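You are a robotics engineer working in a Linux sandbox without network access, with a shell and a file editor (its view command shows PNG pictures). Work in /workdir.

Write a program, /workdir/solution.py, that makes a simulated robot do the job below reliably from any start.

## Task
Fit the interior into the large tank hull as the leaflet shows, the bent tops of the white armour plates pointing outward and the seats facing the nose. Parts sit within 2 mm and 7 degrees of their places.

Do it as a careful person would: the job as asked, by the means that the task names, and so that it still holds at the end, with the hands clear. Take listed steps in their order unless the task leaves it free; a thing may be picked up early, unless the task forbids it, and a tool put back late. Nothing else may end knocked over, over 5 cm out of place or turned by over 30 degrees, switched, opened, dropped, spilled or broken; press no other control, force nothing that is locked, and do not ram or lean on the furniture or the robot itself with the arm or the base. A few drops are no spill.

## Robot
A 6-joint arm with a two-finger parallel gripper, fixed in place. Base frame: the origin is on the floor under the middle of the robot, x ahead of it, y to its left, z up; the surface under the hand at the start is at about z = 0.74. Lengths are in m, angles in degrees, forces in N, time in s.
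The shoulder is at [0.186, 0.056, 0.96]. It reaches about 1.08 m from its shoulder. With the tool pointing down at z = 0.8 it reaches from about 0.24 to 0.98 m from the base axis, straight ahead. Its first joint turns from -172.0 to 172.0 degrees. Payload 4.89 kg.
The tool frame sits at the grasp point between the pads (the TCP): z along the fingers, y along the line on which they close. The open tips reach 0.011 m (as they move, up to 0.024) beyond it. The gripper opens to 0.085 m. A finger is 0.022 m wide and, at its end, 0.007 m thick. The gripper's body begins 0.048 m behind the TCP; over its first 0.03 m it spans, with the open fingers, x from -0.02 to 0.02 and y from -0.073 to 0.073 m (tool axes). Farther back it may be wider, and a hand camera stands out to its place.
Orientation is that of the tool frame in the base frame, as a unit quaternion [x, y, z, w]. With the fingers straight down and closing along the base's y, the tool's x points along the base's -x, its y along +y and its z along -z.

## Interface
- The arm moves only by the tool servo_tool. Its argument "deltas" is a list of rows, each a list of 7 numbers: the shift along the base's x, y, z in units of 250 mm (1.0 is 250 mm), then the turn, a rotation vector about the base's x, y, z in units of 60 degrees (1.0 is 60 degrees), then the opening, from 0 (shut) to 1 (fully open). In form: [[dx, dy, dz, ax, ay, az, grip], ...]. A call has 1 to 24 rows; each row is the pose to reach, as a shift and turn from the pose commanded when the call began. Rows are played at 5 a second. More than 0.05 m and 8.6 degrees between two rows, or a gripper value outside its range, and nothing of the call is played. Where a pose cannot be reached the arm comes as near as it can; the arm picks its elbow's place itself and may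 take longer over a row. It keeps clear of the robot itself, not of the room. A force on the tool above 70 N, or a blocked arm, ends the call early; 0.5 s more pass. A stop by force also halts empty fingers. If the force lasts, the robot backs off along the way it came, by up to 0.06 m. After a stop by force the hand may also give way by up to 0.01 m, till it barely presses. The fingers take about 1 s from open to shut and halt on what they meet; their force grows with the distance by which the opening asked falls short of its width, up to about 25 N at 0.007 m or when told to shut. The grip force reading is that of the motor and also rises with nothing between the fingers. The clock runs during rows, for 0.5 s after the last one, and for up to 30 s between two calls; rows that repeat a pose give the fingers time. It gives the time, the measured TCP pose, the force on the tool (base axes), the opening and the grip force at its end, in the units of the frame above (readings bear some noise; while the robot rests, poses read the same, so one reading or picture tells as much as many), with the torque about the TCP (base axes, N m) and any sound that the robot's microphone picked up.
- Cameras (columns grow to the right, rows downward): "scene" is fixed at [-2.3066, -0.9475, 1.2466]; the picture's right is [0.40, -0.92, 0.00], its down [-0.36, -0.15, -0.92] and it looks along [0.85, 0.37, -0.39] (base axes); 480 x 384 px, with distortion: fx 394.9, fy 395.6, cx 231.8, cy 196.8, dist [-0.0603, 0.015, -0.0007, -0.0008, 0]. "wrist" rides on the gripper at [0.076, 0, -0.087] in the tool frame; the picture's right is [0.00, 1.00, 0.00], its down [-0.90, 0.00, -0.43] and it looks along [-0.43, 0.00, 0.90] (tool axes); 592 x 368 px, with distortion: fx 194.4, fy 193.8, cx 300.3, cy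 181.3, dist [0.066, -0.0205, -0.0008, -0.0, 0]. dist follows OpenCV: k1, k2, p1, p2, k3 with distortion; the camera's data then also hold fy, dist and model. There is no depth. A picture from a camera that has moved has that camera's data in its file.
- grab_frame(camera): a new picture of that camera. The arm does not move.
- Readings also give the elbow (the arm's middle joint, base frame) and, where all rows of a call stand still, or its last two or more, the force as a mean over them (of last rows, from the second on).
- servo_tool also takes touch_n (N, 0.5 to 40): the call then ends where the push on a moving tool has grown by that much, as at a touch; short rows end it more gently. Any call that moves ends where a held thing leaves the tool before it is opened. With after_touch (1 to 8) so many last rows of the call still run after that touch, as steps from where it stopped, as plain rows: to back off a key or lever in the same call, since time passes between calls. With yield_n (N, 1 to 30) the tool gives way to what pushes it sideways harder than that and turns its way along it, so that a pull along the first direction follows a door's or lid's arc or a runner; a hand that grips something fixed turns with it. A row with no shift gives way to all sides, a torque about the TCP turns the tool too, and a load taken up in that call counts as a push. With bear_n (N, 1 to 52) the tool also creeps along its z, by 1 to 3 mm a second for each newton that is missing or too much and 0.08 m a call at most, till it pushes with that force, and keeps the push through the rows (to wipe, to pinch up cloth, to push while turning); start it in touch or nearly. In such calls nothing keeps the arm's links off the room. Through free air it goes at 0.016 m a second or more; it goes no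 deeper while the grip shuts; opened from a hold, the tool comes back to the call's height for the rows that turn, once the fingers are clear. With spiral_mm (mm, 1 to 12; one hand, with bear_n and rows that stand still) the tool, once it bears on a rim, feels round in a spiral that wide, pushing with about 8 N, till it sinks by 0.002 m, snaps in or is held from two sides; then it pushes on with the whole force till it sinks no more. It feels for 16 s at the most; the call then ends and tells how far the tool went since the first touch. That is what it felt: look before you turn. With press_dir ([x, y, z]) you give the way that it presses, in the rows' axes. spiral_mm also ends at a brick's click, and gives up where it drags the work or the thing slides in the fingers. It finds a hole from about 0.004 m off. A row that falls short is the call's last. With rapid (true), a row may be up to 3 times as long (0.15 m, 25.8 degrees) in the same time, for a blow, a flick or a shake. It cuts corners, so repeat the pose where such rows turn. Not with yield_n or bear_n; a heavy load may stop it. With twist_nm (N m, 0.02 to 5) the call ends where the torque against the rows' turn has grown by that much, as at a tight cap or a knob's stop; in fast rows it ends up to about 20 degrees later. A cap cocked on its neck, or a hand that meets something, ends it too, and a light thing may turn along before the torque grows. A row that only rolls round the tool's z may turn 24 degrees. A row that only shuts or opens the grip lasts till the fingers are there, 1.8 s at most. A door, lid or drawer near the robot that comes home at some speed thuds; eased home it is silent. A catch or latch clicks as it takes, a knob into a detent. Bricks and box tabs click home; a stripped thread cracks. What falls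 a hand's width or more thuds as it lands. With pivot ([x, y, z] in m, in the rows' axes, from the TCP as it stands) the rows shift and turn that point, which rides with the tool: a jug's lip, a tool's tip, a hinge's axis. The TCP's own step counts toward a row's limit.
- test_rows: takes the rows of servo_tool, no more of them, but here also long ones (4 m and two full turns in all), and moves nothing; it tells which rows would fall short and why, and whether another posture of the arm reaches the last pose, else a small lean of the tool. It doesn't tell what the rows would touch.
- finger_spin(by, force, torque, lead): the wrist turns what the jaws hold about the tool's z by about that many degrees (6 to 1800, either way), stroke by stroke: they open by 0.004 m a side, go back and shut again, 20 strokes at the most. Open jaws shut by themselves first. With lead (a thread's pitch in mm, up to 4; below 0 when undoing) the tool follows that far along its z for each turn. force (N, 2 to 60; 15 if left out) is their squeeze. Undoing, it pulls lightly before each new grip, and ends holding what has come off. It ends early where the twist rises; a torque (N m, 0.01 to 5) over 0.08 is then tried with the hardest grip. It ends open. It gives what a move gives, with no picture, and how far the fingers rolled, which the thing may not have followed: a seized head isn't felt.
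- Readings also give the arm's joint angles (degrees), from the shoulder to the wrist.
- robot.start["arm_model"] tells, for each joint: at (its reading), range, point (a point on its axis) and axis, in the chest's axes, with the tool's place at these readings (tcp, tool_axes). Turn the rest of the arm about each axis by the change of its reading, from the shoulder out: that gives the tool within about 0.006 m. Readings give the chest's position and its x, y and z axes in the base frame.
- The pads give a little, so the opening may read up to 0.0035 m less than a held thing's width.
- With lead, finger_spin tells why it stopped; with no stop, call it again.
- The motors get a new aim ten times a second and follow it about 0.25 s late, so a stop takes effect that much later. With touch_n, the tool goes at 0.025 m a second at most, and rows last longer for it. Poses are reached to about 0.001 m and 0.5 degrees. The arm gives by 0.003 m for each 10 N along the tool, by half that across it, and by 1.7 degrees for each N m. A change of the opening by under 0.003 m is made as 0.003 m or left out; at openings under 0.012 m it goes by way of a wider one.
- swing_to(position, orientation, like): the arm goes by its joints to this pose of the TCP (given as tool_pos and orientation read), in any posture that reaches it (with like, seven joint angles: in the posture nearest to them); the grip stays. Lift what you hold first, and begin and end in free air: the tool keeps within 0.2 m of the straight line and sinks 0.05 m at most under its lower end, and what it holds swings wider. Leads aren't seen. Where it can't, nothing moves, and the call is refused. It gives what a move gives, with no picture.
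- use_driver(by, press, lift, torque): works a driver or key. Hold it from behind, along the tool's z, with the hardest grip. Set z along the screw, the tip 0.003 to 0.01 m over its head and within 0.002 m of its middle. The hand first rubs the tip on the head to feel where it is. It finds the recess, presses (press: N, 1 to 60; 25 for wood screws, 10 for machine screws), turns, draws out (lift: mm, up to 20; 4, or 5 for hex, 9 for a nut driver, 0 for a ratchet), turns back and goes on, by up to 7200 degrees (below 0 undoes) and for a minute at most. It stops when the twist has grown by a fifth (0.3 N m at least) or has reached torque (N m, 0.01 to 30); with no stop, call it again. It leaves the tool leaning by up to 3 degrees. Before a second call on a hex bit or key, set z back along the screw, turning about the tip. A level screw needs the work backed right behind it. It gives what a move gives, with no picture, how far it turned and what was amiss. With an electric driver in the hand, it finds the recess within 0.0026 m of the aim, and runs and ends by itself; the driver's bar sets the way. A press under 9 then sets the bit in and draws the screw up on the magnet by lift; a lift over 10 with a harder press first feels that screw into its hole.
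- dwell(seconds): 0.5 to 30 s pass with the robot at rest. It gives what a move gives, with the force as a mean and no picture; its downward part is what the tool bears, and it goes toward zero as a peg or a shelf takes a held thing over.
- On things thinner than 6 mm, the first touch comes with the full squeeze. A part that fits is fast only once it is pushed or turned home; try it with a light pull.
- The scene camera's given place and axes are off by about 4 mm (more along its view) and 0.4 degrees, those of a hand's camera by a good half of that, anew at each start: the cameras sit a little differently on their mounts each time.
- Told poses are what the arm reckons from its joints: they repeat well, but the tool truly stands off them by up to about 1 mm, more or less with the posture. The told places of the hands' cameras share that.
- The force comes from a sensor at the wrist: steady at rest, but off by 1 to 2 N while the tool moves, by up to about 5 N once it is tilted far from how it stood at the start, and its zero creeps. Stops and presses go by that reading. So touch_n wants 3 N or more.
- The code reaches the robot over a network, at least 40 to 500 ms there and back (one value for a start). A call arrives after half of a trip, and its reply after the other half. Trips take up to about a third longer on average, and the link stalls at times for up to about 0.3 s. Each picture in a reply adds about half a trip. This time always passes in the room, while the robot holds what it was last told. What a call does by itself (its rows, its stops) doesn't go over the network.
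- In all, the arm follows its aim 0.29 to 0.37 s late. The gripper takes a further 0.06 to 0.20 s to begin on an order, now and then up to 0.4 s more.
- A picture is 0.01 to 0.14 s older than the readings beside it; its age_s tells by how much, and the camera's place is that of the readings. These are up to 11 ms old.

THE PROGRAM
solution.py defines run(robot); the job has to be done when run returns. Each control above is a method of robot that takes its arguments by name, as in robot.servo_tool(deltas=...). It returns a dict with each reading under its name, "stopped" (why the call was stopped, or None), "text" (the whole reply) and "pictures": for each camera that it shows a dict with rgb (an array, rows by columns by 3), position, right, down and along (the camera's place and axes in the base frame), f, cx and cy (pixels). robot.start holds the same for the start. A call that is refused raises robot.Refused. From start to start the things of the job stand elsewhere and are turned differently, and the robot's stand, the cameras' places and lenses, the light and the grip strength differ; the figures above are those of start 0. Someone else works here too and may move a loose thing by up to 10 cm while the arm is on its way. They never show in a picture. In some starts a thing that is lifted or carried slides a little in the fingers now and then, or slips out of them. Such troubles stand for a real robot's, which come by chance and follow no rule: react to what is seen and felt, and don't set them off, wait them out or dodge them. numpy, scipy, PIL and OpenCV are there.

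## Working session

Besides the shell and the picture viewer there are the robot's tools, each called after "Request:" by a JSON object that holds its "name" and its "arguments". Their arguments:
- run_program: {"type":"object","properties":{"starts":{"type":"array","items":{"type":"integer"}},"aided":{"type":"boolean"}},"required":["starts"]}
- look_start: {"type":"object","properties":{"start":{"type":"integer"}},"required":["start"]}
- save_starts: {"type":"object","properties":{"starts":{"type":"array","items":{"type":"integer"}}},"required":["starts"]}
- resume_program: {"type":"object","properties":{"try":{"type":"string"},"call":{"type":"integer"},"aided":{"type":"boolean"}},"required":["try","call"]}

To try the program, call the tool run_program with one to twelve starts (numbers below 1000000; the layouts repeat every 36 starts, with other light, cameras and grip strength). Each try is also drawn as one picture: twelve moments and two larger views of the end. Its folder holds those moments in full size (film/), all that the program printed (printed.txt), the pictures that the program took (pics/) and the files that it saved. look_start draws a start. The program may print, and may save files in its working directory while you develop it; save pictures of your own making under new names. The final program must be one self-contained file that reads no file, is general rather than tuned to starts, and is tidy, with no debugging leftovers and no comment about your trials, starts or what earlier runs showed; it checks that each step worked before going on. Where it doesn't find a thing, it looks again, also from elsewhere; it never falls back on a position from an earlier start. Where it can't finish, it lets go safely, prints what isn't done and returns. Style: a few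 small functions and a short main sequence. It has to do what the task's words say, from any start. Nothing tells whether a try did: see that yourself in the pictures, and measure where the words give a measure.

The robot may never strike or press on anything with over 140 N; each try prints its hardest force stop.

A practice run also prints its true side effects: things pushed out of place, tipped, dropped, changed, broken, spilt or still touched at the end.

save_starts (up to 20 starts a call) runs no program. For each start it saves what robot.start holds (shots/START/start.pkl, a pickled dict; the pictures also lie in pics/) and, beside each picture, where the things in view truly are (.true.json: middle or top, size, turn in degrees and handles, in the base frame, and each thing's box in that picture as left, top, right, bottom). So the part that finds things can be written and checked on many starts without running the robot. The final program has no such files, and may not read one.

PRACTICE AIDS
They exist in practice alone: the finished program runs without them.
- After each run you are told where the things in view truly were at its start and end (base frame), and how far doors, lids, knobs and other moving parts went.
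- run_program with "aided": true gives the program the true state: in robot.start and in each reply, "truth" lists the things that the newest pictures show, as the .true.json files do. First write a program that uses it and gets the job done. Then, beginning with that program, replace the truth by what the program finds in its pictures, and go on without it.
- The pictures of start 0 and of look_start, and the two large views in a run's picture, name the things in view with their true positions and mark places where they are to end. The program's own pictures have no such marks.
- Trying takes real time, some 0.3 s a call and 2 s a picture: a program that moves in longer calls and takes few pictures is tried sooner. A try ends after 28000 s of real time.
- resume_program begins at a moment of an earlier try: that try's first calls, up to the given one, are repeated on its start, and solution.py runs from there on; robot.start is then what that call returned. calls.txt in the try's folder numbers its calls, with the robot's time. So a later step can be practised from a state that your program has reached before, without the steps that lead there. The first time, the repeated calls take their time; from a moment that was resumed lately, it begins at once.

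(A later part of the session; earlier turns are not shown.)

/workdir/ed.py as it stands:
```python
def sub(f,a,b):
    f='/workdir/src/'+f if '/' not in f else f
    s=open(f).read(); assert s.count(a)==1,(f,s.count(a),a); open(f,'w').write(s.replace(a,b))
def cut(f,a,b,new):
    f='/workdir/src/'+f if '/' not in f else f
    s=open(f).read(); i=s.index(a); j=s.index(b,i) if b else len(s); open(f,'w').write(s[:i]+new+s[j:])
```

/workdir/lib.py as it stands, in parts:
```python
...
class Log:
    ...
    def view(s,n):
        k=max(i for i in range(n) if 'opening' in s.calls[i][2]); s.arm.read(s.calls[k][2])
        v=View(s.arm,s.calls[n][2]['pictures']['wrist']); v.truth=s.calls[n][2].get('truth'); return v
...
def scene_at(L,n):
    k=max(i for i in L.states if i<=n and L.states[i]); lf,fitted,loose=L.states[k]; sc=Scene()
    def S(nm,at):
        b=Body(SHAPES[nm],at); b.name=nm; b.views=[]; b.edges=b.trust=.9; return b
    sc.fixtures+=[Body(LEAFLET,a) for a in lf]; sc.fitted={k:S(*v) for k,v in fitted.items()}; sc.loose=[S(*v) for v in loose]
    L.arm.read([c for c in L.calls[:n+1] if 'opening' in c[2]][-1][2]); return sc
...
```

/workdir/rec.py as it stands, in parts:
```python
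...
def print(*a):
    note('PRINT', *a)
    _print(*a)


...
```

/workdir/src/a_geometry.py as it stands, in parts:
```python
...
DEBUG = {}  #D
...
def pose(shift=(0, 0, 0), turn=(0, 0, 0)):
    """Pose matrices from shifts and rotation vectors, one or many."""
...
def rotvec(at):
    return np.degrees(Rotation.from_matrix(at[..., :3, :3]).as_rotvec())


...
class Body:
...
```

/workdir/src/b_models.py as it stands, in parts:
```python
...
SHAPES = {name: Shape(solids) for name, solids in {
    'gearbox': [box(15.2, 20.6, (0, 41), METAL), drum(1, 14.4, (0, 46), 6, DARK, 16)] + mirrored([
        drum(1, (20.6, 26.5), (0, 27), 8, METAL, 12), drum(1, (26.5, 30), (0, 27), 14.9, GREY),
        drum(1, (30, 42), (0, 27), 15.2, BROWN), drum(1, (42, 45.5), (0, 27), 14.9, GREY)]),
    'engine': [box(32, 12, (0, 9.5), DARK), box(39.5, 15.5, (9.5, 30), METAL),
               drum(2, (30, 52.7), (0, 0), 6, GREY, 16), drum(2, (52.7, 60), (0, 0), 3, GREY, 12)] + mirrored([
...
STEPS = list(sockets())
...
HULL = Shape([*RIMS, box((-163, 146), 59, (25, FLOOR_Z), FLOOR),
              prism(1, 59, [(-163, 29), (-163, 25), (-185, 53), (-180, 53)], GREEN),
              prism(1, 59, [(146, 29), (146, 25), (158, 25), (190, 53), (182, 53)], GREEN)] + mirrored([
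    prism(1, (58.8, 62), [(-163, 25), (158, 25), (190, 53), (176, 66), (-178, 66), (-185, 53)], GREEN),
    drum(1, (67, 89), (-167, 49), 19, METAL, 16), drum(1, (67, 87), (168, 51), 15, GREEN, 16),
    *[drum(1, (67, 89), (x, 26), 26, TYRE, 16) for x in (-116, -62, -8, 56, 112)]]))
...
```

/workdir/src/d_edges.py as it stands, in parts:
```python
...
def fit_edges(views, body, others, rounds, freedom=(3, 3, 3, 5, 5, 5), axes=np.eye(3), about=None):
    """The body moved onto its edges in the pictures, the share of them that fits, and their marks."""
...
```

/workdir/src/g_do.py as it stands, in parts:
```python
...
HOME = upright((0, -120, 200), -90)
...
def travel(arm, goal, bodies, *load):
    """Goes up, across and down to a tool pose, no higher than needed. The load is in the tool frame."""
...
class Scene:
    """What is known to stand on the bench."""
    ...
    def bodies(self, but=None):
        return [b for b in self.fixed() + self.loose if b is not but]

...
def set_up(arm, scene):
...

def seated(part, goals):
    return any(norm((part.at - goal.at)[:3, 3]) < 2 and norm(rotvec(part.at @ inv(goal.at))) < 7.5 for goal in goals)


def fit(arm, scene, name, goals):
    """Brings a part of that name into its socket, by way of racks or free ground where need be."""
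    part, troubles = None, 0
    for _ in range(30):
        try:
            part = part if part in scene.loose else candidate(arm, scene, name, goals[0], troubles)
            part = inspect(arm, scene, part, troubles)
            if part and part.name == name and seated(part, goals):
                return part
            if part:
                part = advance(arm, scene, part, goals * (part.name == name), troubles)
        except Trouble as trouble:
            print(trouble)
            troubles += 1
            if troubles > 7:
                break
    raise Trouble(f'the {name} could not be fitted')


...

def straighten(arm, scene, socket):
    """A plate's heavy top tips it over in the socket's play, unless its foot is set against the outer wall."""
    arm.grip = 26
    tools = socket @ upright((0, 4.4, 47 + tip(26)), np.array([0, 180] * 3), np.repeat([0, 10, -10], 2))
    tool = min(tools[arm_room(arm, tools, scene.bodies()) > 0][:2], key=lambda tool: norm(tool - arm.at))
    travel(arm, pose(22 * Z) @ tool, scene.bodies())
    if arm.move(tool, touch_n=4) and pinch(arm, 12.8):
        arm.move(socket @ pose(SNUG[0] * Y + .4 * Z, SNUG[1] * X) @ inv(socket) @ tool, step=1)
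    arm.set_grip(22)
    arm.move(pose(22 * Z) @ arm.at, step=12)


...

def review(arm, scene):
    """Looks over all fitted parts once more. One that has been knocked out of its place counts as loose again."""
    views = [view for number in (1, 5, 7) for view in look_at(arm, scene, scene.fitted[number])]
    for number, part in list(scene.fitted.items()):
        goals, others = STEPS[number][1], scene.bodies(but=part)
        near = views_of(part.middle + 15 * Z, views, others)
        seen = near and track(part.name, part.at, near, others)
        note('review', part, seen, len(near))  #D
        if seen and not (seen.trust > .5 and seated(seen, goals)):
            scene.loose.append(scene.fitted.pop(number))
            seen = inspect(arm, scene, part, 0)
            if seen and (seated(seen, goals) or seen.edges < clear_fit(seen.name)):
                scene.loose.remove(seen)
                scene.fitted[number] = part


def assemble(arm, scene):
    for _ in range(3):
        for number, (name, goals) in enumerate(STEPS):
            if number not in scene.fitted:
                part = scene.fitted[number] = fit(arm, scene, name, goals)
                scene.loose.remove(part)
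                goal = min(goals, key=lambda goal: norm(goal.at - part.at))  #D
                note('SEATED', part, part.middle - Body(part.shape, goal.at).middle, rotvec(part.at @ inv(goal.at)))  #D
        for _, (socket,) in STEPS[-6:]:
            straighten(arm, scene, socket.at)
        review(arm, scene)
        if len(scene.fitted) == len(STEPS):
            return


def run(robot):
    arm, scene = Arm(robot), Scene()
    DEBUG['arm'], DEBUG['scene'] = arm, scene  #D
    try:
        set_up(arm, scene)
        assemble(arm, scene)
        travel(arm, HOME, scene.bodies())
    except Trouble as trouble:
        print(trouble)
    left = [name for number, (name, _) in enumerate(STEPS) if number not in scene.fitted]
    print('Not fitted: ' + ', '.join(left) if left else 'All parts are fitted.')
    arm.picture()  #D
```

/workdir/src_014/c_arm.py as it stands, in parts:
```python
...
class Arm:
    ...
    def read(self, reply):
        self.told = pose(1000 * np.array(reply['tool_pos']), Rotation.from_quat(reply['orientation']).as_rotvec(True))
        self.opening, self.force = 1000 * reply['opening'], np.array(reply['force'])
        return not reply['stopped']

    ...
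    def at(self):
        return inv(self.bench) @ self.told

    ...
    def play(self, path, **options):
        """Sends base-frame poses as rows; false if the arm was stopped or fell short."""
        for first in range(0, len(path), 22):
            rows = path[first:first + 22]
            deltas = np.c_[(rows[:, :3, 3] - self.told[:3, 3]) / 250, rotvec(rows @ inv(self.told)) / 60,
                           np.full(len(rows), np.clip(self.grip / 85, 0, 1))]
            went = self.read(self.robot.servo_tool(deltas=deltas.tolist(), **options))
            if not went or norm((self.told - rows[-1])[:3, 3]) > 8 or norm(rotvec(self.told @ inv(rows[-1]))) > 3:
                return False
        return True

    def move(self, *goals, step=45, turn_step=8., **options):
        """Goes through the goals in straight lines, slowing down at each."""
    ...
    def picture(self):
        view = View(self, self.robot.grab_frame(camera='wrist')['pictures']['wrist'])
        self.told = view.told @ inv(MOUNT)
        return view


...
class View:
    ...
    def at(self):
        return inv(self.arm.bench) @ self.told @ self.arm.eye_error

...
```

```bash
cd /workdir && cat > t.py <<'E'
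from lib import *
import re
A=[]
for s in (102,105,107,109):
    L=Log('020_start%d'%s); lines=open('runs/020_start%d/notes.txt'%s).read().split('\n')
    for n,k,x in L.notes:
        if k=='in hand' and abs(x[0][1][1,3])<55 and abs(x[0][1][0,3])<150:
            sc=scene_at(L,n); v=L.view(n); held=Body(SHAPES[x[0][0]],x[0][1])
            b,sh,m=fit_edges([v],Body(HULL),[*sc.fitted.values(),held],((2,0),(1.5,0),(1,0)),(1,1,.01,.001,.001,.02),about=x[0][1][:3,3])
            i=[j for j,l in enumerate(lines) if l.startswith('%d '%n) and 'in hand' in l][0]; T=[]
            for l in lines[i+2:]:
                if 'landed' not in l and 'pushed' not in l: break
                q=re.findall(r'\[([^\]]*)\]',l); T.append(np.array(q[-2].split(),float))
            e=(b.at@x[0][1])[:2,3]-x[0][1][:2,3]
            print(s,n,x[0][0][:8],e.round(1),'%.2f'%sh,len(m[0][0]),'first',T[0],'last',T[-1],len(T))
            A.append([*e,*T[0],*T[-1]])
A=np.array(A); ok=A[:,4]<1.2
print('miss before/after: direct',norm(A[ok,2:4],axis=1).mean(),norm(A[ok,2:4]-A[ok,:2],axis=1).mean(),'stuck',norm(A[~ok,2:4],axis=1).mean(),norm(A[~ok,2:4]-A[~ok,:2],axis=1).mean())
print(np.corrcoef(A[:,0],A[:,5])[0,1],np.corrcoef(A[:,1],A[:,6])[0,1])
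E
python3 t.py
```

```text
102 61 gearbox [-0.1  0. ] 0.83 1109 first [ 0.  -0.1  3.6] last [-0.4  0.  -0.1] 2
102 84 engine [0.1 0. ] 0.89 485 first [ 0.2 -0.2 -0.4] last [ 0.2 -0.2 -0.4] 1
102 106 air clea [-0.3  0.1] 0.87 928 first [-0.3  0.5  0.3] last [-0.3  0.5  0.3] 1
102 128 radiator [0.  0.1] 0.84 498 first [-0.7  0.2 11.7] last [ 0.3 -0.   6.4] 9
102 166 radiator [ 0.3 -1. ] 0.73 445 first [0.  0.4 0.3] last [0.  0.4 0.3] 1
102 187 locker [ 0.1 -0.4] 0.88 756 first [-0.2  0.2  7. ] last [-0.2 -0.2  2.5] 8
102 222 locker [ 0.3 -0. ] 0.83 509 first [-0.  -0.1  1.4] last [-0.   0.   1.2] 2
102 245 seat [-0.1  0.1] 0.93 414 first [ 0.  -0.1 -0.5] last [ 0.  -0.1 -0.5] 1
102 267 seat [-0.1 -0.4] 0.86 701 first [-0.3 -0.1  3.8] last [-0.4 -0.7 -0.3] 6
102 295 engine b [-0.5  0.1] 0.80 740 first [-0.5 -0.2  0.4] last [-0.5 -0.2  0.4] 1
102 316 fan bulk [-0.4 -0.1] 0.80 535 first [ 0.3 -0.1 -0.2] last [ 0.3 -0.1 -0.2] 1
102 337 long pla [0.1 0.4] 0.82 591 first [-0.6 -0.4  7.1] last [ 0.3 -0.5 -0.1] 2
102 379 medium p [0.5 0.2] 0.75 537 first [ 0.6 -0.1  7.3] last [ 0.2 -0.8 -0.3] 2
102 421 short pl [ 1.  -0.3] 0.59 287 first [ 0.  -0.6  7.6] last [-0.2  0.6  0.4] 11
102 458 long pla [ 1.  -0.2] 0.80 540 first [ 0.4 -0.2  0.1] last [ 0.4 -0.2  0.1] 1
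102 498 medium p [ 0.5 -0.5] 0.64 495 first [ 0.  -0.1  6.7] last [ 0.3  0.1 -0.2] 2
102 557 short pl [ 0.5 -0.2] 0.48 245 first [ 0.3 -0.3 -0.3] last [ 0.3 -0.3 -0.3] 1
105 59 gearbox [0.1 0.1] 0.95 1116 first [0.3 0.2 0.6] last [0.3 0.2 0.6] 1
105 80 engine [-0.4 -0.2] 0.95 622 first [-0.   0.1 -0.2] last [-0.   0.1 -0.2] 1
105 101 air clea [ 0.3 -0.2] 0.90 752 first [-0.3  0.4  0.7] last [-0.3  0.4  0.7] 1
105 122 radiator [-0.1 -0.1] 0.91 684 first [-0.2  0.2 -0.2] last [-0.2  0.2 -0.2] 1
105 143 radiator [-0.2 -0.2] 0.92 587 first [-0.1  0.5 -0.1] last [-0.1  0.5 -0.1] 1
105 164 locker [0.1 0. ] 0.89 787 first [0.2 0.1 0.2] last [0.2 0.1 0.2] 1
105 185 locker [ 0.1 -0.2] 0.82 737 first [0.2 0.2 0.3] last [0.2 0.2 0.3] 1
105 206 seat [ 0.4 -0. ] 0.91 474 first [ 0.2 -0.1  3.8] last [ 0.1  0.5 -0.3] 2
105 229 seat [ 0.  -0.2] 0.94 717 first [-0.2  0.3  4.8] last [ 0.1 -0.3  0.3] 2
105 252 engine b [-0.3 -0.4] 0.88 736 first [0.1 0.6 6.4] last [-0.2  0.1  0.3] 2
105 274 fan bulk [-1.3 -0.7] 0.87 543 first [-0.5 -0.   6.4] last [-0.6  0.  -0. ] 2
105 296 long pla [-1.1 -0.2] 0.76 467 first [-0.5 -0.3  6.9] last [-1.4 -0.3 -0.1] 6
105 360 medium p [ 0.9 -0.6] 0.85 451 first [ 0.2 -0.5 -0.4] last [ 0.2 -0.5 -0.4] 1
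105 423 short pl [ 0.6 -0.7] 0.75 373 first [-0.1  0.5 -0.1] last [-0.1  0.5 -0.1] 1
105 445 long pla [ 0.5 -1. ] 0.86 551 first [-0.1  0.  -0.5] last [-0.1  0.  -0.5] 1
105 487 medium p [ 0.5 -1. ] 0.86 449 first [ 0.3  0.1 -0.4] last [ 0.3  0.1 -0.4] 1
105 540 short pl [ 0.2 -0.8] 0.48 255 first [0.3 0.4 7.1] last [-0.9 -0.6  0.1] 5
107 51 gearbox [-0.1  0.2] 0.97 1110 first [0.2 0.3 4.2] last [ 0.1 -0.2  0.2] 2
107 73 engine [ 0. -0.] 0.98 600 first [-0.2 -0.   0.1] last [-0.2 -0.   0.1] 1
107 94 air clea [-0.  -0.2] 0.97 1029 first [0.4 0.4 0.6] last [0.4 0.4 0.6] 1
107 115 radiator [0.  0.1] 0.93 672 first [0.4 0.3 0.1] last [0.4 0.3 0.1] 1
107 136 radiator [-0.2  0.1] 0.96 617 first [-0.8 -0.3  8.8] last [0.1 1.1 4. ] 6
107 226 locker [0.3 0.6] 0.89 666 first [-0.2  0.5  6.8] last [-0.3  0.8  1.8] 5
107 254 locker [ 0.5 -0.1] 0.92 722 first [0.4 0.4 0.5] last [0.4 0.4 0.5] 1
107 275 seat [0.6 0.1] 0.92 714 first [ 0.4 -0.4 -0.1] last [ 0.4 -0.4 -0.1] 1
107 297 seat [ 0.6 -0.4] 0.86 409 first [-0.2  0.1  0.1] last [-0.2  0.1  0.1] 1
107 320 engine b [ 0.2 -0.5] 0.87 781 first [ 0.   0.2 -0.5] last [ 0.   0.2 -0.5] 1
107 341 fan bulk [ 0.  -0.5] 0.93 533 first [-0.2  0.9  6.7] last [-0.2  0.9  2.5] 2
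107 363 long pla [ 0.3 -0.5] 0.86 588 first [ 0.1 -0.5  6.9] last [-0.3 -0.3 -0.5] 10
107 438 medium p [ 0.7 -0.2] 0.87 414 first [ 0.3 -0.1  6.4] last [-0.6 -0.5 -0.5] 2
107 480 short pl [ 0.2 -0.3] 0.59 266 first [-0.1 -0.5 10.2] last [-3.4  0.1  8.1] 13
107 550 long pla [ 0.9 -1.4] 0.84 420 first [-0.2 -0.5  6. ] last [ 0.5 -0.7 -0. ] 2
107 591 medium p [ 0.8 -1.2] 0.80 513 first [-0.2 -0.6  7.1] last [ 0.4 -1.4 -0.4] 10
107 664 short pl [ 1.3 -1.3] 0.49 234 first [ 0.2 -0.5  6.7] last [ 0.1 -0.6 -0.4] 10
109 70 gearbox [0.2 0.3] 0.64 1104 first [ 0.1 -0.4  6.7] last [-0.3 -1.4  6.8] 14
109 127 gearbox [ 0.  -0.9] 0.62 1105 first [-0.5  0.1  5.2] last [-1.1  0.1  0.2] 5
109 155 engine [-0.9 -0.2] 0.73 612 first [-0.4  0.4  4.5] last [-0.6 -0.3  0.3] 2
109 179 air clea [-0.1  0. ] 0.64 1052 first [-0.3 -0.1  0.3] last [-0.3 -0.1  0.3] 1
109 202 radiator [-0.5 -0.5] 0.67 703 first [-0.6 -0.5  5.7] last [0.5 0.3 0.1] 2
109 225 radiator [-0.  -0.3] 0.57 401 first [-0.2  0.   0.2] last [-0.2  0.   0.2] 1
109 246 locker [-0.1  0.1] 0.74 653 first [ 0.1 -0.3  0.6] last [ 0.1 -0.3  0.6] 1
109 268 locker [ 0.4 -0.1] 0.63 697 first [ 0.3 -0.1  4.1] last [ 0.2 -0.2  0.4] 2
109 292 seat [0.2 0.1] 0.71 730 first [-0.   0.   3.7] last [ 0.1  0.  -0. ] 2
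miss before/after: direct 0.3610232385250741 0.5641961678086617 stuck 0.47219672924346795 0.6642052518867458
0.2721871556471192 0.1847711708122434
```

```bash
cd /workdir && python3 - <<'E'
from ed import *
cut('g_do.py','def straighten(','def review(','')
sub('g_do.py','''        for _, (socket,) in STEPS[-6:]:
            straighten(arm, scene, socket.at)
''','')
cut('g_do.py','def seated(','def fit(','''def seated(part, goals):
    """Whether the part's foot is down in one of the goals. A thin part leans a little in its socket's play."""
    return any(norm((part.at - goal.at)[:3, 3] * (1, 1, 1.6)) < 3 and norm(rotvec(part.at @ inv(goal.at))) < 7.5
               for goal in goals)


''')
cut('g_do.py','def run(robot):',None,'''def withdraw(arm, scene):
    try:
        travel(arm, HOME, scene.bodies())
    except Trouble:
        arm.move(pose(40 * Z) @ arm.at, touch_n=5)


def run(robot):
    arm, scene = Arm(robot), Scene()
    DEBUG['arm'], DEBUG['scene'] = arm, scene  #D
    try:
        set_up(arm, scene)
        assemble(arm, scene)
    except Trouble as trouble:
        print(trouble)
    if scene.fitted or scene.loose:
        withdraw(arm, scene)
    left = [name for number, (name, _) in enumerate(STEPS) if number not in scene.fitted]
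    print('Not fitted: ' + ', '.join(left) if left else 'All parts are fitted.')
    arm.picture()  #D
''')
sub('c_arm.py','''            went = self.read(self.robot.servo_tool(deltas=deltas.tolist(), **options))
''','''            try:
                went = self.read(self.robot.servo_tool(deltas=deltas.tolist(), **options))
            except self.robot.Refused:
                return False
''')
E
python3 tf.py 0 3 6 10 009_start17 2>&1 | tail -n 20; python3 dev.py rec.py
```

```text
[ 75. 171.  -8.] 12.0 [ 445.47 -516.4   747.11] -135.04 008_start0 17 34s [1.74 1.84 0.5  0.79]
[ 21. 189.  -8.] 2.0 [ 516.24 -516.42  746.81] -134.99 008_start3 17 62s [1.79 2.1  0.45 0.73]
[ 25. 185.  -8.] -0.0 [ 480.69 -550.8   746.67] -134.96 008_start6 17 88s [2.46 4.37 0.48 0.64]
[-116.  177.   -8.] -4.0 [ 445.88 -515.73  746.99] -135.01 008_start10 17 33s [2.04 0.73 0.53 0.72]
[-87. 174.  -8.] -2.0 [ 515.59 -516.53  747.44] -134.99     medium plate [  52. -183.    2.] d 5.0 tilt 81/90 paints 0.70 edges 0.83 BAD
    medium plate [ -18. -181.    2.] d 4.7 tilt 81/90 paints 0.67 edges 0.80 BAD
009_start17 17 37s [1.43 0.76 0.54 0.7 ]
```

Request:
{"name": "run_program", "arguments": {"starts": [101,103,104,106,108,110,111,112,114,118,123,125], "aided": true}}

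```text
start 101: the program ran to its end; ended at 1693 s after 755 calls; force stops 0; side effects: none; picture: runs/023_start101/film.png
truly, at the start (base frame, m): model gearbox middle [0.502, -0.29, 0.774], turned -165.0 degrees; model engine middle [0.669, -0.254, 0.761], turned -74.0 degrees; round air cleaner middle [0.225, -0.534, 0.754], turned 40.0 degrees; fan bulkhead middle [0.601, -0.467, 0.775], turned -135.0 degrees; engine bulkhead middle [0.255, -0.813, 0.775], turned -135.0 degrees; model radiator middle [0.662, -0.4, 0.776], turned -135.0 degrees; crew seat middle [0.167, -0.707, 0.77], turned 6.0 degrees; long inner armour plate middle [0.432, -0.375, 0.776], turned 45.0 degrees; medium inner armour plate middle [0.268, -0.487, 0.754], turned -29.0 degrees; short inner armour plate middle [0.142, -0.617, 0.746], turned 27.0 degrees; model radiator middle [0.7, -0.438, 0.776], turned -135.0 degrees; floor locker middle [0.111, -0.841, 0.758], turned 44.0 degrees; crew seat middle [0.181, -0.984, 0.766], turned -14.0 degrees; long inner armour plate middle [0.278, -0.547, 0.776], turned -135.0 degrees; medium inner armour plate middle [0.32, -0.443, 0.754], turned 145.0 degrees; short inner armour plate middle [0.073, -0.721, 0.754], turned 164.0 degrees
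truly, at the end (base frame, m): model gearbox middle [0.51, -0.521, 0.802], turned -135.0 degrees; model engine middle [0.45, -0.581, 0.806], turned -135.0 degrees; round air cleaner middle [0.45, -0.581, 0.835], turned 45.0 degrees; fan bulkhead middle [0.489, -0.541, 0.803], turned -135.0 degrees; engine bulkhead middle [0.415, -0.616, 0.803], turned -135.0 degrees; model radiator middle [0.482, -0.612, 0.804], turned 45.0 degrees; floor locker middle [0.36, -0.671, 0.786], turned 45.0 degrees; crew seat middle [0.338, -0.723, 0.798], turned -135.0 degrees; long inner armour plate middle [0.351, -0.606, 0.804], turned 45.0 degrees; medium inner armour plate middle [0.388, -0.718, 0.804], turned -135.0 degrees; short inner armour plate middle [0.357, -0.748, 0.804], turned -135.0 degrees; model radiator middle [0.419, -0.549, 0.804], turned 45.0 degrees; floor locker middle [0.389, -0.642, 0.786], turned 45.0 degrees; crew seat middle [0.308, -0.693, 0.798], turned -135.0 degrees; long inner armour plate middle [0.425, -0.68, 0.804], turned -135.0 degrees; medium inner armour plate middle [0.313, -0.643, 0.804], turned 45.0 degrees
the seat was not gripped well
All parts are fitted.

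start 103: the program ran to its end; ended at 1420 s after 604 calls; force stops 0; side effects: none; picture: runs/023_start103/film.png
truly, at the start (base frame, m): model gearbox middle [0.585, -0.197, 0.774], turned 7.0 degrees; model engine middle [0.723, -0.132, 0.775], turned -79.0 degrees; round air cleaner middle [0.136, -0.66, 0.754], turned -143.0 degrees; fan bulkhead middle [0.707, -0.361, 0.775], turned -135.0 degrees; engine bulkhead middle [0.361, -0.707, 0.775], turned -135.0 degrees; model radiator middle [0.768, -0.294, 0.776], turned -135.0 degrees; floor locker middle [0.307, -0.796, 0.758], turned -33.0 degrees; crew seat middle [0.231, -0.66, 0.77], turned 127.0 degrees; long inner armour plate middle [0.538, -0.269, 0.776], turned 45.0 degrees; medium inner armour plate middle [0.295, -0.5, 0.776], turned -26.0 degrees; short inner armour plate middle [0.744, -0.249, 0.754], turned -69.0 degrees; model radiator middle [0.806, -0.332, 0.776], turned -135.0 degrees; floor locker middle [0.12, -0.748, 0.75], turned 3.0 degrees; crew seat middle [0.275, -0.73, 0.77], turned -19.0 degrees; long inner armour plate middle [0.384, -0.441, 0.776], turned -135.0 degrees; medium inner armour plate middle [0.34, -0.413, 0.754], turned 145.0 degrees
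truly, at the end (base frame, m): model gearbox middle [0.616, -0.415, 0.802], turned 45.0 degrees; model engine middle [0.556, -0.476, 0.806], turned -135.0 degrees; round air cleaner middle [0.556, -0.476, 0.835], turned -154.0 degrees; fan bulkhead middle [0.596, -0.436, 0.803], turned -135.0 degrees; engine bulkhead middle [0.521, -0.511, 0.803], turned 45.0 degrees; model radiator middle [0.587, -0.507, 0.804], turned -135.0 degrees; floor locker middle [0.496, -0.537, 0.786], turned -135.0 degrees; crew seat middle [0.414, -0.589, 0.798], turned -135.0 degrees; long inner armour plate middle [0.457, -0.501, 0.804], turned 45.0 degrees; short inner armour plate middle [0.39, -0.57, 0.804], turned 45.0 degrees; model radiator middle [0.525, -0.445, 0.804], turned 45.0 degrees; floor locker middle [0.466, -0.566, 0.786], turned 45.0 degrees; crew seat middle [0.444, -0.618, 0.798], turned -135.0 degrees; long inner armour plate middle [0.532, -0.575, 0.804], turned -135.0 degrees; medium inner armour plate middle [0.42, -0.538, 0.804], turned 45.0 degrees; large tank hull middle [0.516, -0.517, 0.783], turned -135.0 degrees
the arm was stopped on its way
the fingers met something at the short plate
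the fingers met something at the short plate
the fingers met something at the short plate
All parts are fitted.

start 104: the program ran to its end; ended at 1495 s after 631 calls; force stops 0; side effects: none; picture: runs/023_start104/film.png
truly, at the start (base frame, m): model gearbox middle [0.605, -0.293, 0.774], turned 121.0 degrees; model engine middle [0.654, -0.189, 0.778], turned -65.0 degrees; fan bulkhead middle [0.672, -0.396, 0.775], turned -135.0 degrees; engine bulkhead middle [0.325, -0.742, 0.775], turned -135.0 degrees; model radiator middle [0.733, -0.33, 0.776], turned -135.0 degrees; floor locker middle [0.341, -0.873, 0.751], turned 141.0 degrees; crew seat middle [0.224, -0.774, 0.77], turned 30.0 degrees; long inner armour plate middle [0.502, -0.304, 0.776], turned 45.0 degrees; medium inner armour plate middle [0.359, -0.412, 0.754], turned 167.0 degrees; short inner armour plate middle [0.52, -0.339, 0.754], turned 129.0 degrees; model radiator middle [0.771, -0.368, 0.776], turned -135.0 degrees; floor locker middle [0.139, -0.739, 0.758], turned 90.0 degrees; crew seat middle [0.18, -0.803, 0.77], turned 117.0 degrees; long inner armour plate middle [0.349, -0.476, 0.776], turned -135.0 degrees; medium inner armour plate middle [0.2, -0.553, 0.754], turned -131.0 degrees; short inner armour plate middle [0.237, -0.624, 0.754], turned -116.0 degrees
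truly, at the end (base frame, m): model gearbox middle [0.582, -0.449, 0.802], turned 45.0 degrees; model engine middle [0.523, -0.51, 0.806], turned -135.0 degrees; round air cleaner middle [0.523, -0.51, 0.835], turned 167.0 degrees; fan bulkhead middle [0.56, -0.472, 0.803], turned -135.0 degrees; engine bulkhead middle [0.486, -0.547, 0.803], turned 45.0 degrees; model radiator middle [0.553, -0.541, 0.804], turned -135.0 degrees; floor locker middle [0.461, -0.571, 0.786], turned -135.0 degrees; crew seat middle [0.41, -0.652, 0.798], turned -135.0 degrees; long inner armour plate middle [0.423, -0.535, 0.804], turned 45.0 degrees; short inner armour plate middle [0.356, -0.604, 0.804], turned 45.0 degrees; model radiator middle [0.491, -0.479, 0.804], turned 45.0 degrees; floor locker middle [0.432, -0.6, 0.786], turned 45.0 degrees; crew seat middle [0.381, -0.622, 0.798], turned -135.0 degrees; long inner armour plate middle [0.497, -0.609, 0.804], turned -135.0 degrees; medium inner armour plate middle [0.387, -0.573, 0.804], turned 45.0 degrees; short inner armour plate middle [0.429, -0.677, 0.804], turned -135.0 degrees
All parts are fitted.

start 106: the program ran to its end; ended at 1562 s after 655 calls; force stops 0; side effects: none; picture: runs/023_start106/film.png
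truly, at the start (base frame, m): model gearbox middle [0.742, -0.383, 0.757], turned -125.0 degrees; model engine middle [0.604, -0.331, 0.778], turned -134.0 degrees; round air cleaner middle [0.093, -0.82, 0.754], turned 82.0 degrees; engine bulkhead middle [0.254, -0.884, 0.775], turned -135.0 degrees; floor locker middle [0.086, -0.914, 0.758], turned -58.0 degrees; crew seat middle [0.17, -0.798, 0.77], turned 89.0 degrees; medium inner armour plate middle [0.332, -0.553, 0.755], turned 37.0 degrees; floor locker middle [0.213, -1.013, 0.758], turned 122.0 degrees; long inner armour plate middle [0.278, -0.618, 0.776], turned -135.0 degrees; medium inner armour plate middle [0.343, -0.461, 0.752], turned -175.0 degrees; short inner armour plate middle [0.123, -0.737, 0.754], turned 171.0 degrees
truly, at the end (base frame, m): model gearbox middle [0.51, -0.592, 0.802], turned -135.0 degrees; model engine middle [0.45, -0.653, 0.806], turned 45.0 degrees; round air cleaner middle [0.45, -0.653, 0.835], turned 175.0 degrees; fan bulkhead middle [0.488, -0.614, 0.803], turned -135.0 degrees; engine bulkhead middle [0.414, -0.689, 0.803], turned -135.0 degrees; model radiator middle [0.481, -0.683, 0.804], turned 45.0 degrees; floor locker middle [0.36, -0.743, 0.786], turned -135.0 degrees; crew seat middle [0.338, -0.795, 0.798], turned -135.0 degrees; long inner armour plate middle [0.351, -0.678, 0.804], turned 45.0 degrees; medium inner armour plate middle [0.388, -0.79, 0.804], turned -135.0 degrees; short inner armour plate middle [0.285, -0.747, 0.804], turned 45.0 degrees; model radiator middle [0.419, -0.621, 0.804], turned -135.0 degrees; floor locker middle [0.39, -0.714, 0.786], turned -135.0 degrees; crew seat middle [0.309, -0.765, 0.798], turned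 -135.0 degrees; long inner armour plate middle [0.426, -0.752, 0.804], turned -135.0 degrees; medium inner armour plate middle [0.314, -0.715, 0.804], turned 45.0 degrees
the locker is not where it was
no way was found to take the short plate
All parts are fitted.

start 108: the program ran to its end; ended at 2718 s after 1037 calls; force stops 0; side effects: none; picture: runs/023_start108/film.png
truly, at the start (base frame, m): model gearbox middle [0.598, -0.11, 0.774], turned 137.0 degrees; model engine middle [0.622, -0.215, 0.778], turned 18.0 degrees; fan bulkhead middle [0.636, -0.361, 0.775], turned -135.0 degrees; engine bulkhead middle [0.29, -0.707, 0.775], turned -135.0 degrees; model radiator middle [0.697, -0.294, 0.776], turned -135.0 degrees; crew seat middle [0.057, -0.764, 0.762], turned 178.0 degrees; long inner armour plate middle [0.467, -0.269, 0.776], turned 45.0 degrees; short inner armour plate middle [0.514, -0.27, 0.754], turned 153.0 degrees; model radiator middle [0.735, -0.332, 0.776], turned -135.0 degrees; floor locker middle [0.172, -0.878, 0.75], turned 58.0 degrees; crew seat middle [0.235, -0.726, 0.77], turned 176.0 degrees; long inner armour plate middle [0.314, -0.441, 0.776], turned -135.0 degrees; medium inner armour plate middle [0.633, -0.414, 0.751], turned 148.0 degrees; large tank hull middle [0.445, -0.516, 0.783], turned -135.0 degrees; hull project board middle [0.414, -0.484, 0.75], turned -135.0 degrees
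truly, at the end (base frame, m): model gearbox middle [0.55, -0.414, 0.808], turned 44.0 degrees; model engine middle [0.489, -0.473, 0.812], turned 44.0 degrees; round air cleaner middle [0.487, -0.472, 0.841], turned 10.0 degrees; fan bulkhead middle [0.528, -0.436, 0.809], turned -136.0 degrees; engine bulkhead middle [0.453, -0.508, 0.809], turned 44.0 degrees; model radiator middle [0.518, -0.503, 0.813], turned -136.0 degrees; floor locker middle [0.429, -0.534, 0.792], turned 44.0 degrees; crew seat middle [0.346, -0.585, 0.802], turned -136.0 degrees; long inner armour plate middle [0.39, -0.498, 0.806], turned 44.0 degrees; short inner armour plate middle [0.517, -0.268, 0.754], turned 153.0 degrees; model radiator middle [0.458, -0.442, 0.807], turned 44.0 degrees; floor locker middle [0.399, -0.564, 0.792], turned -136.0 degrees; crew seat middle [0.375, -0.615, 0.805], turned -136.0 degrees; long inner armour plate middle [0.46, -0.569, 0.814], turned -136.0 degrees; medium inner armour plate middle [0.643, -0.351, 0.775], turned -45.0 degrees; short inner armour plate middle [0.392, -0.637, 0.814], turned -136.0 degrees
no way was found to take the seat
no way was found to take the seat
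no way was found to take the seat
no way was found to take the seat
no way was found to take the seat
the seat is not where it was
no way was found to take the seat
the medium plate could not be lifted
the medium plate could not be lifted
the arm was stopped on its way
the medium plate did not go into its place
the medium plate did not go into its place
the medium plate did not go into its place
the medium plate did not go into its place
the medium plate did not go into its place
the medium plate could not be fitted
Not fitted: medium plate, short plate

start 110: the program ran to its end; ended at 1580 s after 718 calls; force stops 0; side effects: none; picture: runs/023_start110/film.png
truly, at the start (base frame, m): model gearbox middle [0.636, -0.161, 0.774], turned -17.0 degrees; model engine middle [0.591, -0.057, 0.778], turned -10.0 degrees; fan bulkhead middle [0.636, -0.29, 0.775], turned -135.0 degrees; engine bulkhead middle [0.29, -0.636, 0.775], turned -135.0 degrees; model radiator middle [0.697, -0.224, 0.776], turned -135.0 degrees; floor locker middle [0.06, -0.708, 0.75], turned -135.0 degrees; crew seat middle [0.125, -0.772, 0.762], turned -130.0 degrees; long inner armour plate middle [0.467, -0.199, 0.776], turned 45.0 degrees; medium inner armour plate middle [0.378, -0.237, 0.751], turned -79.0 degrees; model radiator middle [0.735, -0.262, 0.776], turned -135.0 degrees; floor locker middle [0.138, -0.684, 0.758], turned 169.0 degrees; long inner armour plate middle [0.313, -0.37, 0.776], turned -135.0 degrees
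truly, at the end (base frame, m): model gearbox middle [0.546, -0.344, 0.802], turned 44.0 degrees; model engine middle [0.486, -0.404, 0.806], turned 45.0 degrees; round air cleaner middle [0.486, -0.404, 0.835], turned -119.0 degrees; fan bulkhead middle [0.525, -0.366, 0.803], turned -135.0 degrees; engine bulkhead middle [0.45, -0.441, 0.803], turned -135.0 degrees; model radiator middle [0.517, -0.436, 0.804], turned -135.0 degrees; floor locker middle [0.396, -0.495, 0.786], turned 45.0 degrees; crew seat middle [0.344, -0.516, 0.798], turned -135.0 degrees; long inner armour plate middle [0.387, -0.429, 0.804], turned 45.0 degrees; medium inner armour plate middle [0.349, -0.467, 0.804], turned 45.0 degrees; short inner armour plate middle [0.319, -0.497, 0.804], turned 45.0 degrees; model radiator middle [0.455, -0.373, 0.804], turned -135.0 degrees; floor locker middle [0.425, -0.465, 0.786], turned -135.0 degrees; crew seat middle [0.374, -0.546, 0.798], turned -134.0 degrees; long inner armour plate middle [0.461, -0.504, 0.804], turned -135.0 degrees; short inner armour plate middle [0.393, -0.571, 0.804], turned -135.0 degrees
the arm was stopped on its way
the engine could not be lifted
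the arm was stopped on its way
the arm was stopped on its way
All parts are fitted.

start 111: the program ran to its end; ended at 1463 s after 655 calls; force stops 0; side effects: none; picture: runs/023_start111/film.png
truly, at the start (base frame, m): model gearbox middle [0.627, -0.07, 0.757], turned 117.0 degrees; model engine middle [0.705, -0.155, 0.778], turned 56.0 degrees; round air cleaner middle [0.272, -0.491, 0.754], turned 74.0 degrees; fan bulkhead middle [0.707, -0.361, 0.775], turned -135.0 degrees; engine bulkhead middle [0.361, -0.707, 0.775], turned -135.0 degrees; model radiator middle [0.768, -0.294, 0.776], turned -135.0 degrees; floor locker middle [0.177, -0.826, 0.75], turned 157.0 degrees; crew seat middle [0.362, -0.842, 0.765], turned -43.0 degrees; long inner armour plate middle [0.538, -0.269, 0.776], turned 45.0 degrees; medium inner armour plate middle [0.474, -0.263, 0.752], turned -176.0 degrees; short inner armour plate middle [0.375, -0.366, 0.752], turned -120.0 degrees; model radiator middle [0.806, -0.332, 0.776], turned -135.0 degrees; floor locker middle [0.199, -0.727, 0.758], turned 2.0 degrees; crew seat middle [0.244, -0.865, 0.762], turned 23.0 degrees; long inner armour plate middle [0.384, -0.441, 0.776], turned -135.0 degrees; medium inner armour plate middle [0.439, -0.395, 0.757], turned 15.0 degrees
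truly, at the end (base frame, m): model gearbox middle [0.618, -0.415, 0.802], turned -135.0 degrees; model engine middle [0.558, -0.475, 0.806], turned -135.0 degrees; fan bulkhead middle [0.596, -0.437, 0.803], turned -135.0 degrees; engine bulkhead middle [0.521, -0.512, 0.803], turned 45.0 degrees; model radiator middle [0.589, -0.506, 0.804], turned 45.0 degrees; floor locker middle [0.467, -0.566, 0.786], turned -135.0 degrees; crew seat middle [0.445, -0.617, 0.798], turned -135.0 degrees; long inner armour plate middle [0.459, -0.501, 0.804], turned 45.0 degrees; medium inner armour plate middle [0.421, -0.538, 0.804], turned 45.0 degrees; short inner armour plate middle [0.391, -0.569, 0.804], turned 45.0 degrees; model radiator middle [0.527, -0.444, 0.804], turned 45.0 degrees; floor locker middle [0.497, -0.536, 0.786], turned -135.0 degrees; crew seat middle [0.416, -0.587, 0.798], turned -135.0 degrees; long inner armour plate middle [0.532, -0.575, 0.804], turned -135.0 degrees; short inner armour plate middle [0.465, -0.642, 0.804], turned -135.0 degrees; large tank hull middle [0.517, -0.516, 0.783], turned -135.0 degrees
the medium plate is not where it was
the medium plate is not where it was
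All parts are fitted.

start 112: the program ran to its end; ended at 1342 s after 567 calls; force stops 0; side effects: none; picture: runs/023_start112/film.png
truly, at the start (base frame, m): model gearbox middle [0.73, -0.327, 0.774], turned 141.0 degrees; model engine middle [0.697, -0.223, 0.778], turned 171.0 degrees; round air cleaner middle [0.185, -0.738, 0.754], turned 31.0 degrees; fan bulkhead middle [0.707, -0.431, 0.775], turned -135.0 degrees; engine bulkhead middle [0.361, -0.778, 0.775], turned -135.0 degrees; model radiator middle [0.768, -0.365, 0.776], turned -135.0 degrees; floor locker middle [0.186, -0.898, 0.75], turned -49.0 degrees; crew seat middle [0.294, -0.87, 0.77], turned -17.0 degrees; long inner armour plate middle [0.538, -0.34, 0.776], turned 45.0 degrees; medium inner armour plate middle [0.221, -0.671, 0.754], turned -89.0 degrees; short inner armour plate middle [0.471, -0.334, 0.752], turned -122.0 degrees; model radiator middle [0.806, -0.403, 0.776], turned -135.0 degrees; floor locker middle [0.256, -0.974, 0.75], turned -63.0 degrees; crew seat middle [0.346, -0.899, 0.77], turned -80.0 degrees; long inner armour plate middle [0.384, -0.512, 0.776], turned -135.0 degrees; medium inner armour plate middle [0.345, -0.465, 0.752], turned 138.0 degrees
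truly, at the end (base frame, m): model gearbox middle [0.617, -0.486, 0.802], turned -135.0 degrees; model engine middle [0.557, -0.546, 0.806], turned 45.0 degrees; round air cleaner middle [0.557, -0.546, 0.835], turned 106.0 degrees; fan bulkhead middle [0.595, -0.508, 0.803], turned -135.0 degrees; engine bulkhead middle [0.52, -0.582, 0.803], turned 45.0 degrees; model radiator middle [0.588, -0.577, 0.804], turned 45.0 degrees; floor locker middle [0.496, -0.606, 0.786], turned -135.0 degrees; crew seat middle [0.415, -0.658, 0.798], turned -135.0 degrees; long inner armour plate middle [0.458, -0.571, 0.804], turned 45.0 degrees; medium inner armour plate middle [0.42, -0.608, 0.804], turned 45.0 degrees; short inner armour plate middle [0.39, -0.639, 0.804], turned 45.0 degrees; model radiator middle [0.526, -0.515, 0.804], turned -135.0 degrees; floor locker middle [0.466, -0.636, 0.786], turned -135.0 degrees; crew seat middle [0.444, -0.688, 0.798], turned -136.0 degrees; long inner armour plate middle [0.532, -0.645, 0.804], turned -135.0 degrees; short inner armour plate middle [0.464, -0.713, 0.804], turned -135.0 degrees
the medium plate is not where it was
the medium plate is not where it was
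All parts are fitted.

start 114: the program ran to its end; ended at 1839 s after 737 calls; force stops 0; side effects: none; picture: runs/023_start114/film.png
truly, at the start (base frame, m): model gearbox middle [0.714, -0.267, 0.774], turned 147.0 degrees; round air cleaner middle [0.193, -0.606, 0.754], turned -60.0 degrees; engine bulkhead middle [0.325, -0.743, 0.775], turned -135.0 degrees; model radiator middle [0.732, -0.33, 0.776], turned -135.0 degrees; floor locker middle [0.229, -0.693, 0.758], turned 101.0 degrees; crew seat middle [0.108, -0.783, 0.762], turned 41.0 degrees; long inner armour plate middle [0.502, -0.305, 0.776], turned 45.0 degrees; medium inner armour plate middle [0.319, -0.419, 0.752], turned 19.0 degrees; floor locker middle [0.284, -0.877, 0.758], turned -56.0 degrees; crew seat middle [0.135, -0.855, 0.762], turned -120.0 degrees; long inner armour plate middle [0.349, -0.476, 0.776], turned -135.0 degrees; medium inner armour plate middle [0.363, -0.387, 0.754], turned -62.0 degrees; short inner armour plate middle [0.247, -0.526, 0.754], turned 174.0 degrees
truly, at the end (base frame, m): model gearbox middle [0.582, -0.451, 0.802], turned -135.0 degrees; model engine middle [0.522, -0.51, 0.806], turned 45.0 degrees; round air cleaner middle [0.522, -0.51, 0.835], turned 31.0 degrees; fan bulkhead middle [0.56, -0.472, 0.803], turned -135.0 degrees; engine bulkhead middle [0.485, -0.547, 0.803], turned 45.0 degrees; model radiator middle [0.553, -0.541, 0.804], turned 45.0 degrees; floor locker middle [0.461, -0.571, 0.786], turned 45.0 degrees; crew seat middle [0.409, -0.652, 0.798], turned -135.0 degrees; long inner armour plate middle [0.422, -0.535, 0.804], turned 45.0 degrees; short inner armour plate middle [0.354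, -0.603, 0.804], turned 45.0 degrees; model radiator middle [0.491, -0.479, 0.804], turned -135.0 degrees; floor locker middle [0.431, -0.601, 0.786], turned -135.0 degrees; crew seat middle [0.38, -0.622, 0.798], turned -136.0 degrees; long inner armour plate middle [0.497, -0.61, 0.804], turned -135.0 degrees; medium inner armour plate middle [0.385, -0.573, 0.804], turned 45.0 degrees; short inner armour plate middle [0.428, -0.678, 0.804], turned -135.0 degrees
the fingers met something at the medium plate
the fingers met something at the medium plate
the fingers met something at the medium plate
the fingers met something at the medium plate
the fingers met something at the medium plate
the short plate is not where it was
All parts are fitted.

start 118: the program ran to its end; ended at 1334 s after 520 calls; force stops 0; side effects: none; picture: runs/023_start118/film.png
truly, at the start (base frame, m): model gearbox middle [0.5, -0.164, 0.772], turned -113.0 degrees; model engine middle [0.599, -0.125, 0.778], turned -106.0 degrees; fan bulkhead middle [0.636, -0.361, 0.775], turned -135.0 degrees; engine bulkhead middle [0.29, -0.707, 0.775], turned -135.0 degrees; model radiator middle [0.697, -0.294, 0.776], turned -135.0 degrees; floor locker middle [0.096, -0.77, 0.75], turned -109.0 degrees; crew seat middle [0.209, -0.701, 0.77], turned -135.0 degrees; long inner armour plate middle [0.467, -0.269, 0.776], turned 45.0 degrees; medium inner armour plate middle [0.477, -0.328, 0.754], turned -97.0 degrees; short inner armour plate middle [0.456, -0.219, 0.753], turned -150.0 degrees; model radiator middle [0.735, -0.332, 0.776], turned -135.0 degrees; floor locker middle [0.153, -0.64, 0.758], turned 137.0 degrees; long inner armour plate middle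 [0.314, -0.441, 0.776], turned -135.0 degrees; medium inner armour plate middle [0.322, -0.474, 0.758], turned -134.0 degrees
truly, at the end (base frame, m): model gearbox middle [0.546, -0.416, 0.802], turned 45.0 degrees; model engine middle [0.486, -0.475, 0.806], turned 45.0 degrees; round air cleaner middle [0.486, -0.476, 0.835], turned -40.0 degrees; fan bulkhead middle [0.524, -0.437, 0.803], turned -135.0 degrees; engine bulkhead middle [0.45, -0.512, 0.803], turned 45.0 degrees; model radiator middle [0.517, -0.507, 0.804], turned 45.0 degrees; floor locker middle [0.396, -0.566, 0.786], turned -135.0 degrees; crew seat middle [0.374, -0.618, 0.798], turned -134.0 degrees; long inner armour plate middle [0.388, -0.502, 0.804], turned 45.0 degrees; medium inner armour plate middle [0.477, -0.328, 0.754], turned -98.0 degrees; short inner armour plate middle [0.455, -0.219, 0.753], turned -149.0 degrees; model radiator middle [0.455, -0.444, 0.804], turned -135.0 degrees; floor locker middle [0.426, -0.536, 0.786], turned 45.0 degrees; crew seat middle [0.344, -0.588, 0.798], turned -135.0 degrees; long inner armour plate middle [0.461, -0.575, 0.804], turned -135.0 degrees; medium inner armour plate middle [0.424, -0.612, 0.804], turned -135.0 degrees
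the seat is not where it was
no way was found to take the medium plate
no way was found to take the medium plate
no way was found to take the medium plate
no way was found to take the medium plate
no way was found to take the medium plate
no way was found to take the medium plate
no way was found to take the medium plate
no way was found to take the medium plate
the medium plate could not be fitted
Not fitted: medium plate, short plate

start 123: the program ran to its end; ended at 52 s after 21 calls; force stops 0; side effects: none; picture: runs/023_start123/film.png
truly, at the start (base frame, m): model gearbox middle [0.472, -0.181, 0.774], turned 135.0 degrees; model engine middle [0.645, -0.148, 0.761], turned 130.0 degrees; round air cleaner middle [0.031, -0.69, 0.754], turned -167.0 degrees; fan bulkhead middle [0.566, -0.361, 0.775], turned -135.0 degrees; engine bulkhead middle [0.219, -0.707, 0.775], turned -135.0 degrees; floor locker middle [0.084, -0.874, 0.75], turned -53.0 degrees; crew seat middle [0.137, -0.711, 0.77], turned -90.0 degrees; medium inner armour plate middle [0.027, -0.565, 0.752], turned -123.0 degrees; floor locker middle [0.171, -0.878, 0.757], turned 59.0 degrees; crew seat middle [0.134, -0.632, 0.77], turned 155.0 degrees; long inner armour plate middle [0.243, -0.441, 0.776], turned -135.0 degrees
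truly, at the end (base frame, m): model gearbox middle [0.472, -0.181, 0.774], turned 135.0 degrees; model engine middle [0.645, -0.148, 0.761], turned 130.0 degrees; round air cleaner middle [0.031, -0.69, 0.754], turned -167.0 degrees; fan bulkhead middle [0.566, -0.361, 0.775], turned -135.0 degrees; engine bulkhead middle [0.219, -0.707, 0.775], turned -135.0 degrees; floor locker middle [0.084, -0.874, 0.75], turned -53.0 degrees; crew seat middle [0.137, -0.711, 0.77], turned -90.0 degrees; medium inner armour plate middle [0.027, -0.565, 0.752], turned -123.0 degrees; floor locker middle [0.171, -0.878, 0.757], turned 59.0 degrees; crew seat middle [0.134, -0.632, 0.77], turned 155.0 degrees; long inner armour plate middle [0.243, -0.441, 0.776], turned -135.0 degrees; duster middle [-0.057, -1.02, 0.756], its own corners [[-0.144, -1.025, 0.741], [-0.121, -0.945, 0.743], [0.017, -1.068, 0.741], [-0.06, -1.116, 0.741]], 27% lying open
the hull was not found
Not fitted: gearbox, engine, air cleaner, radiator, radiator, locker, locker, seat, seat, engine bulkhead, fan bulkhead, long plate, medium plate, short plate, long plate, medium plate, short plate

start 125: the program ran to its end; ended at 1512 s after 683 calls; force stops 0; side effects: none; picture: runs/023_start125/film.png
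truly, at the start (base frame, m): model gearbox middle [0.632, -0.1, 0.77], turned -135.0 degrees; model engine middle [0.753, -0.2, 0.778], turned -153.0 degrees; round air cleaner middle [0.169, -0.577, 0.752], turned 92.0 degrees; fan bulkhead middle [0.707, -0.361, 0.775], turned -135.0 degrees; engine bulkhead middle [0.361, -0.707, 0.775], turned -135.0 degrees; model radiator middle [0.768, -0.294, 0.776], turned -135.0 degrees; floor locker middle [0.244, -0.866, 0.75], turned -139.0 degrees; crew seat middle [0.257, -0.789, 0.77], turned 16.0 degrees; medium inner armour plate middle [0.401, -0.375, 0.754], turned -46.0 degrees; short inner armour plate middle [0.658, -0.566, 0.746], turned 29.0 degrees; model radiator middle [0.806, -0.332, 0.776], turned -135.0 degrees; floor locker middle [0.353, -0.797, 0.758], turned -160.0 degrees; crew seat middle [0.18, -0.728, 0.77], turned -113.0 degrees; long inner armour plate middle [0.384, -0.441, 0.776], turned -135.0 degrees; medium inner armour plate middle [0.351, -0.423, 0.754], turned -44.0 degrees; short inner armour plate middle [0.354, -0.483, 0.757], turned 47.0 degrees
truly, at the end (base frame, m): model gearbox middle [0.618, -0.416, 0.802], turned 45.0 degrees; model engine middle [0.557, -0.476, 0.806], turned 45.0 degrees; fan bulkhead middle [0.595, -0.438, 0.803], turned -135.0 degrees; engine bulkhead middle [0.52, -0.512, 0.803], turned 45.0 degrees; model radiator middle [0.588, -0.507, 0.804], turned -135.0 degrees; floor locker middle [0.466, -0.566, 0.786], turned 45.0 degrees; crew seat middle [0.444, -0.617, 0.798], turned -135.0 degrees; long inner armour plate middle [0.457, -0.5, 0.804], turned 45.0 degrees; medium inner armour plate middle [0.494, -0.612, 0.804], turned -135.0 degrees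; short inner armour plate middle [0.463, -0.643, 0.804], turned -135.0 degrees; model radiator middle [0.526, -0.444, 0.804], turned -135.0 degrees; floor locker middle [0.496, -0.536, 0.786], turned -135.0 degrees; crew seat middle [0.414, -0.588, 0.798], turned -135.0 degrees; long inner armour plate middle [0.531, -0.575, 0.804], turned -135.0 degrees; medium inner armour plate middle [0.42, -0.537, 0.804], turned 45.0 degrees; short inner armour plate middle [0.391, -0.569, 0.804], turned 45.0 degrees
the locker was not gripped well
the short plate did not go into its place
the arm was stopped on its way
All parts are fitted.
```

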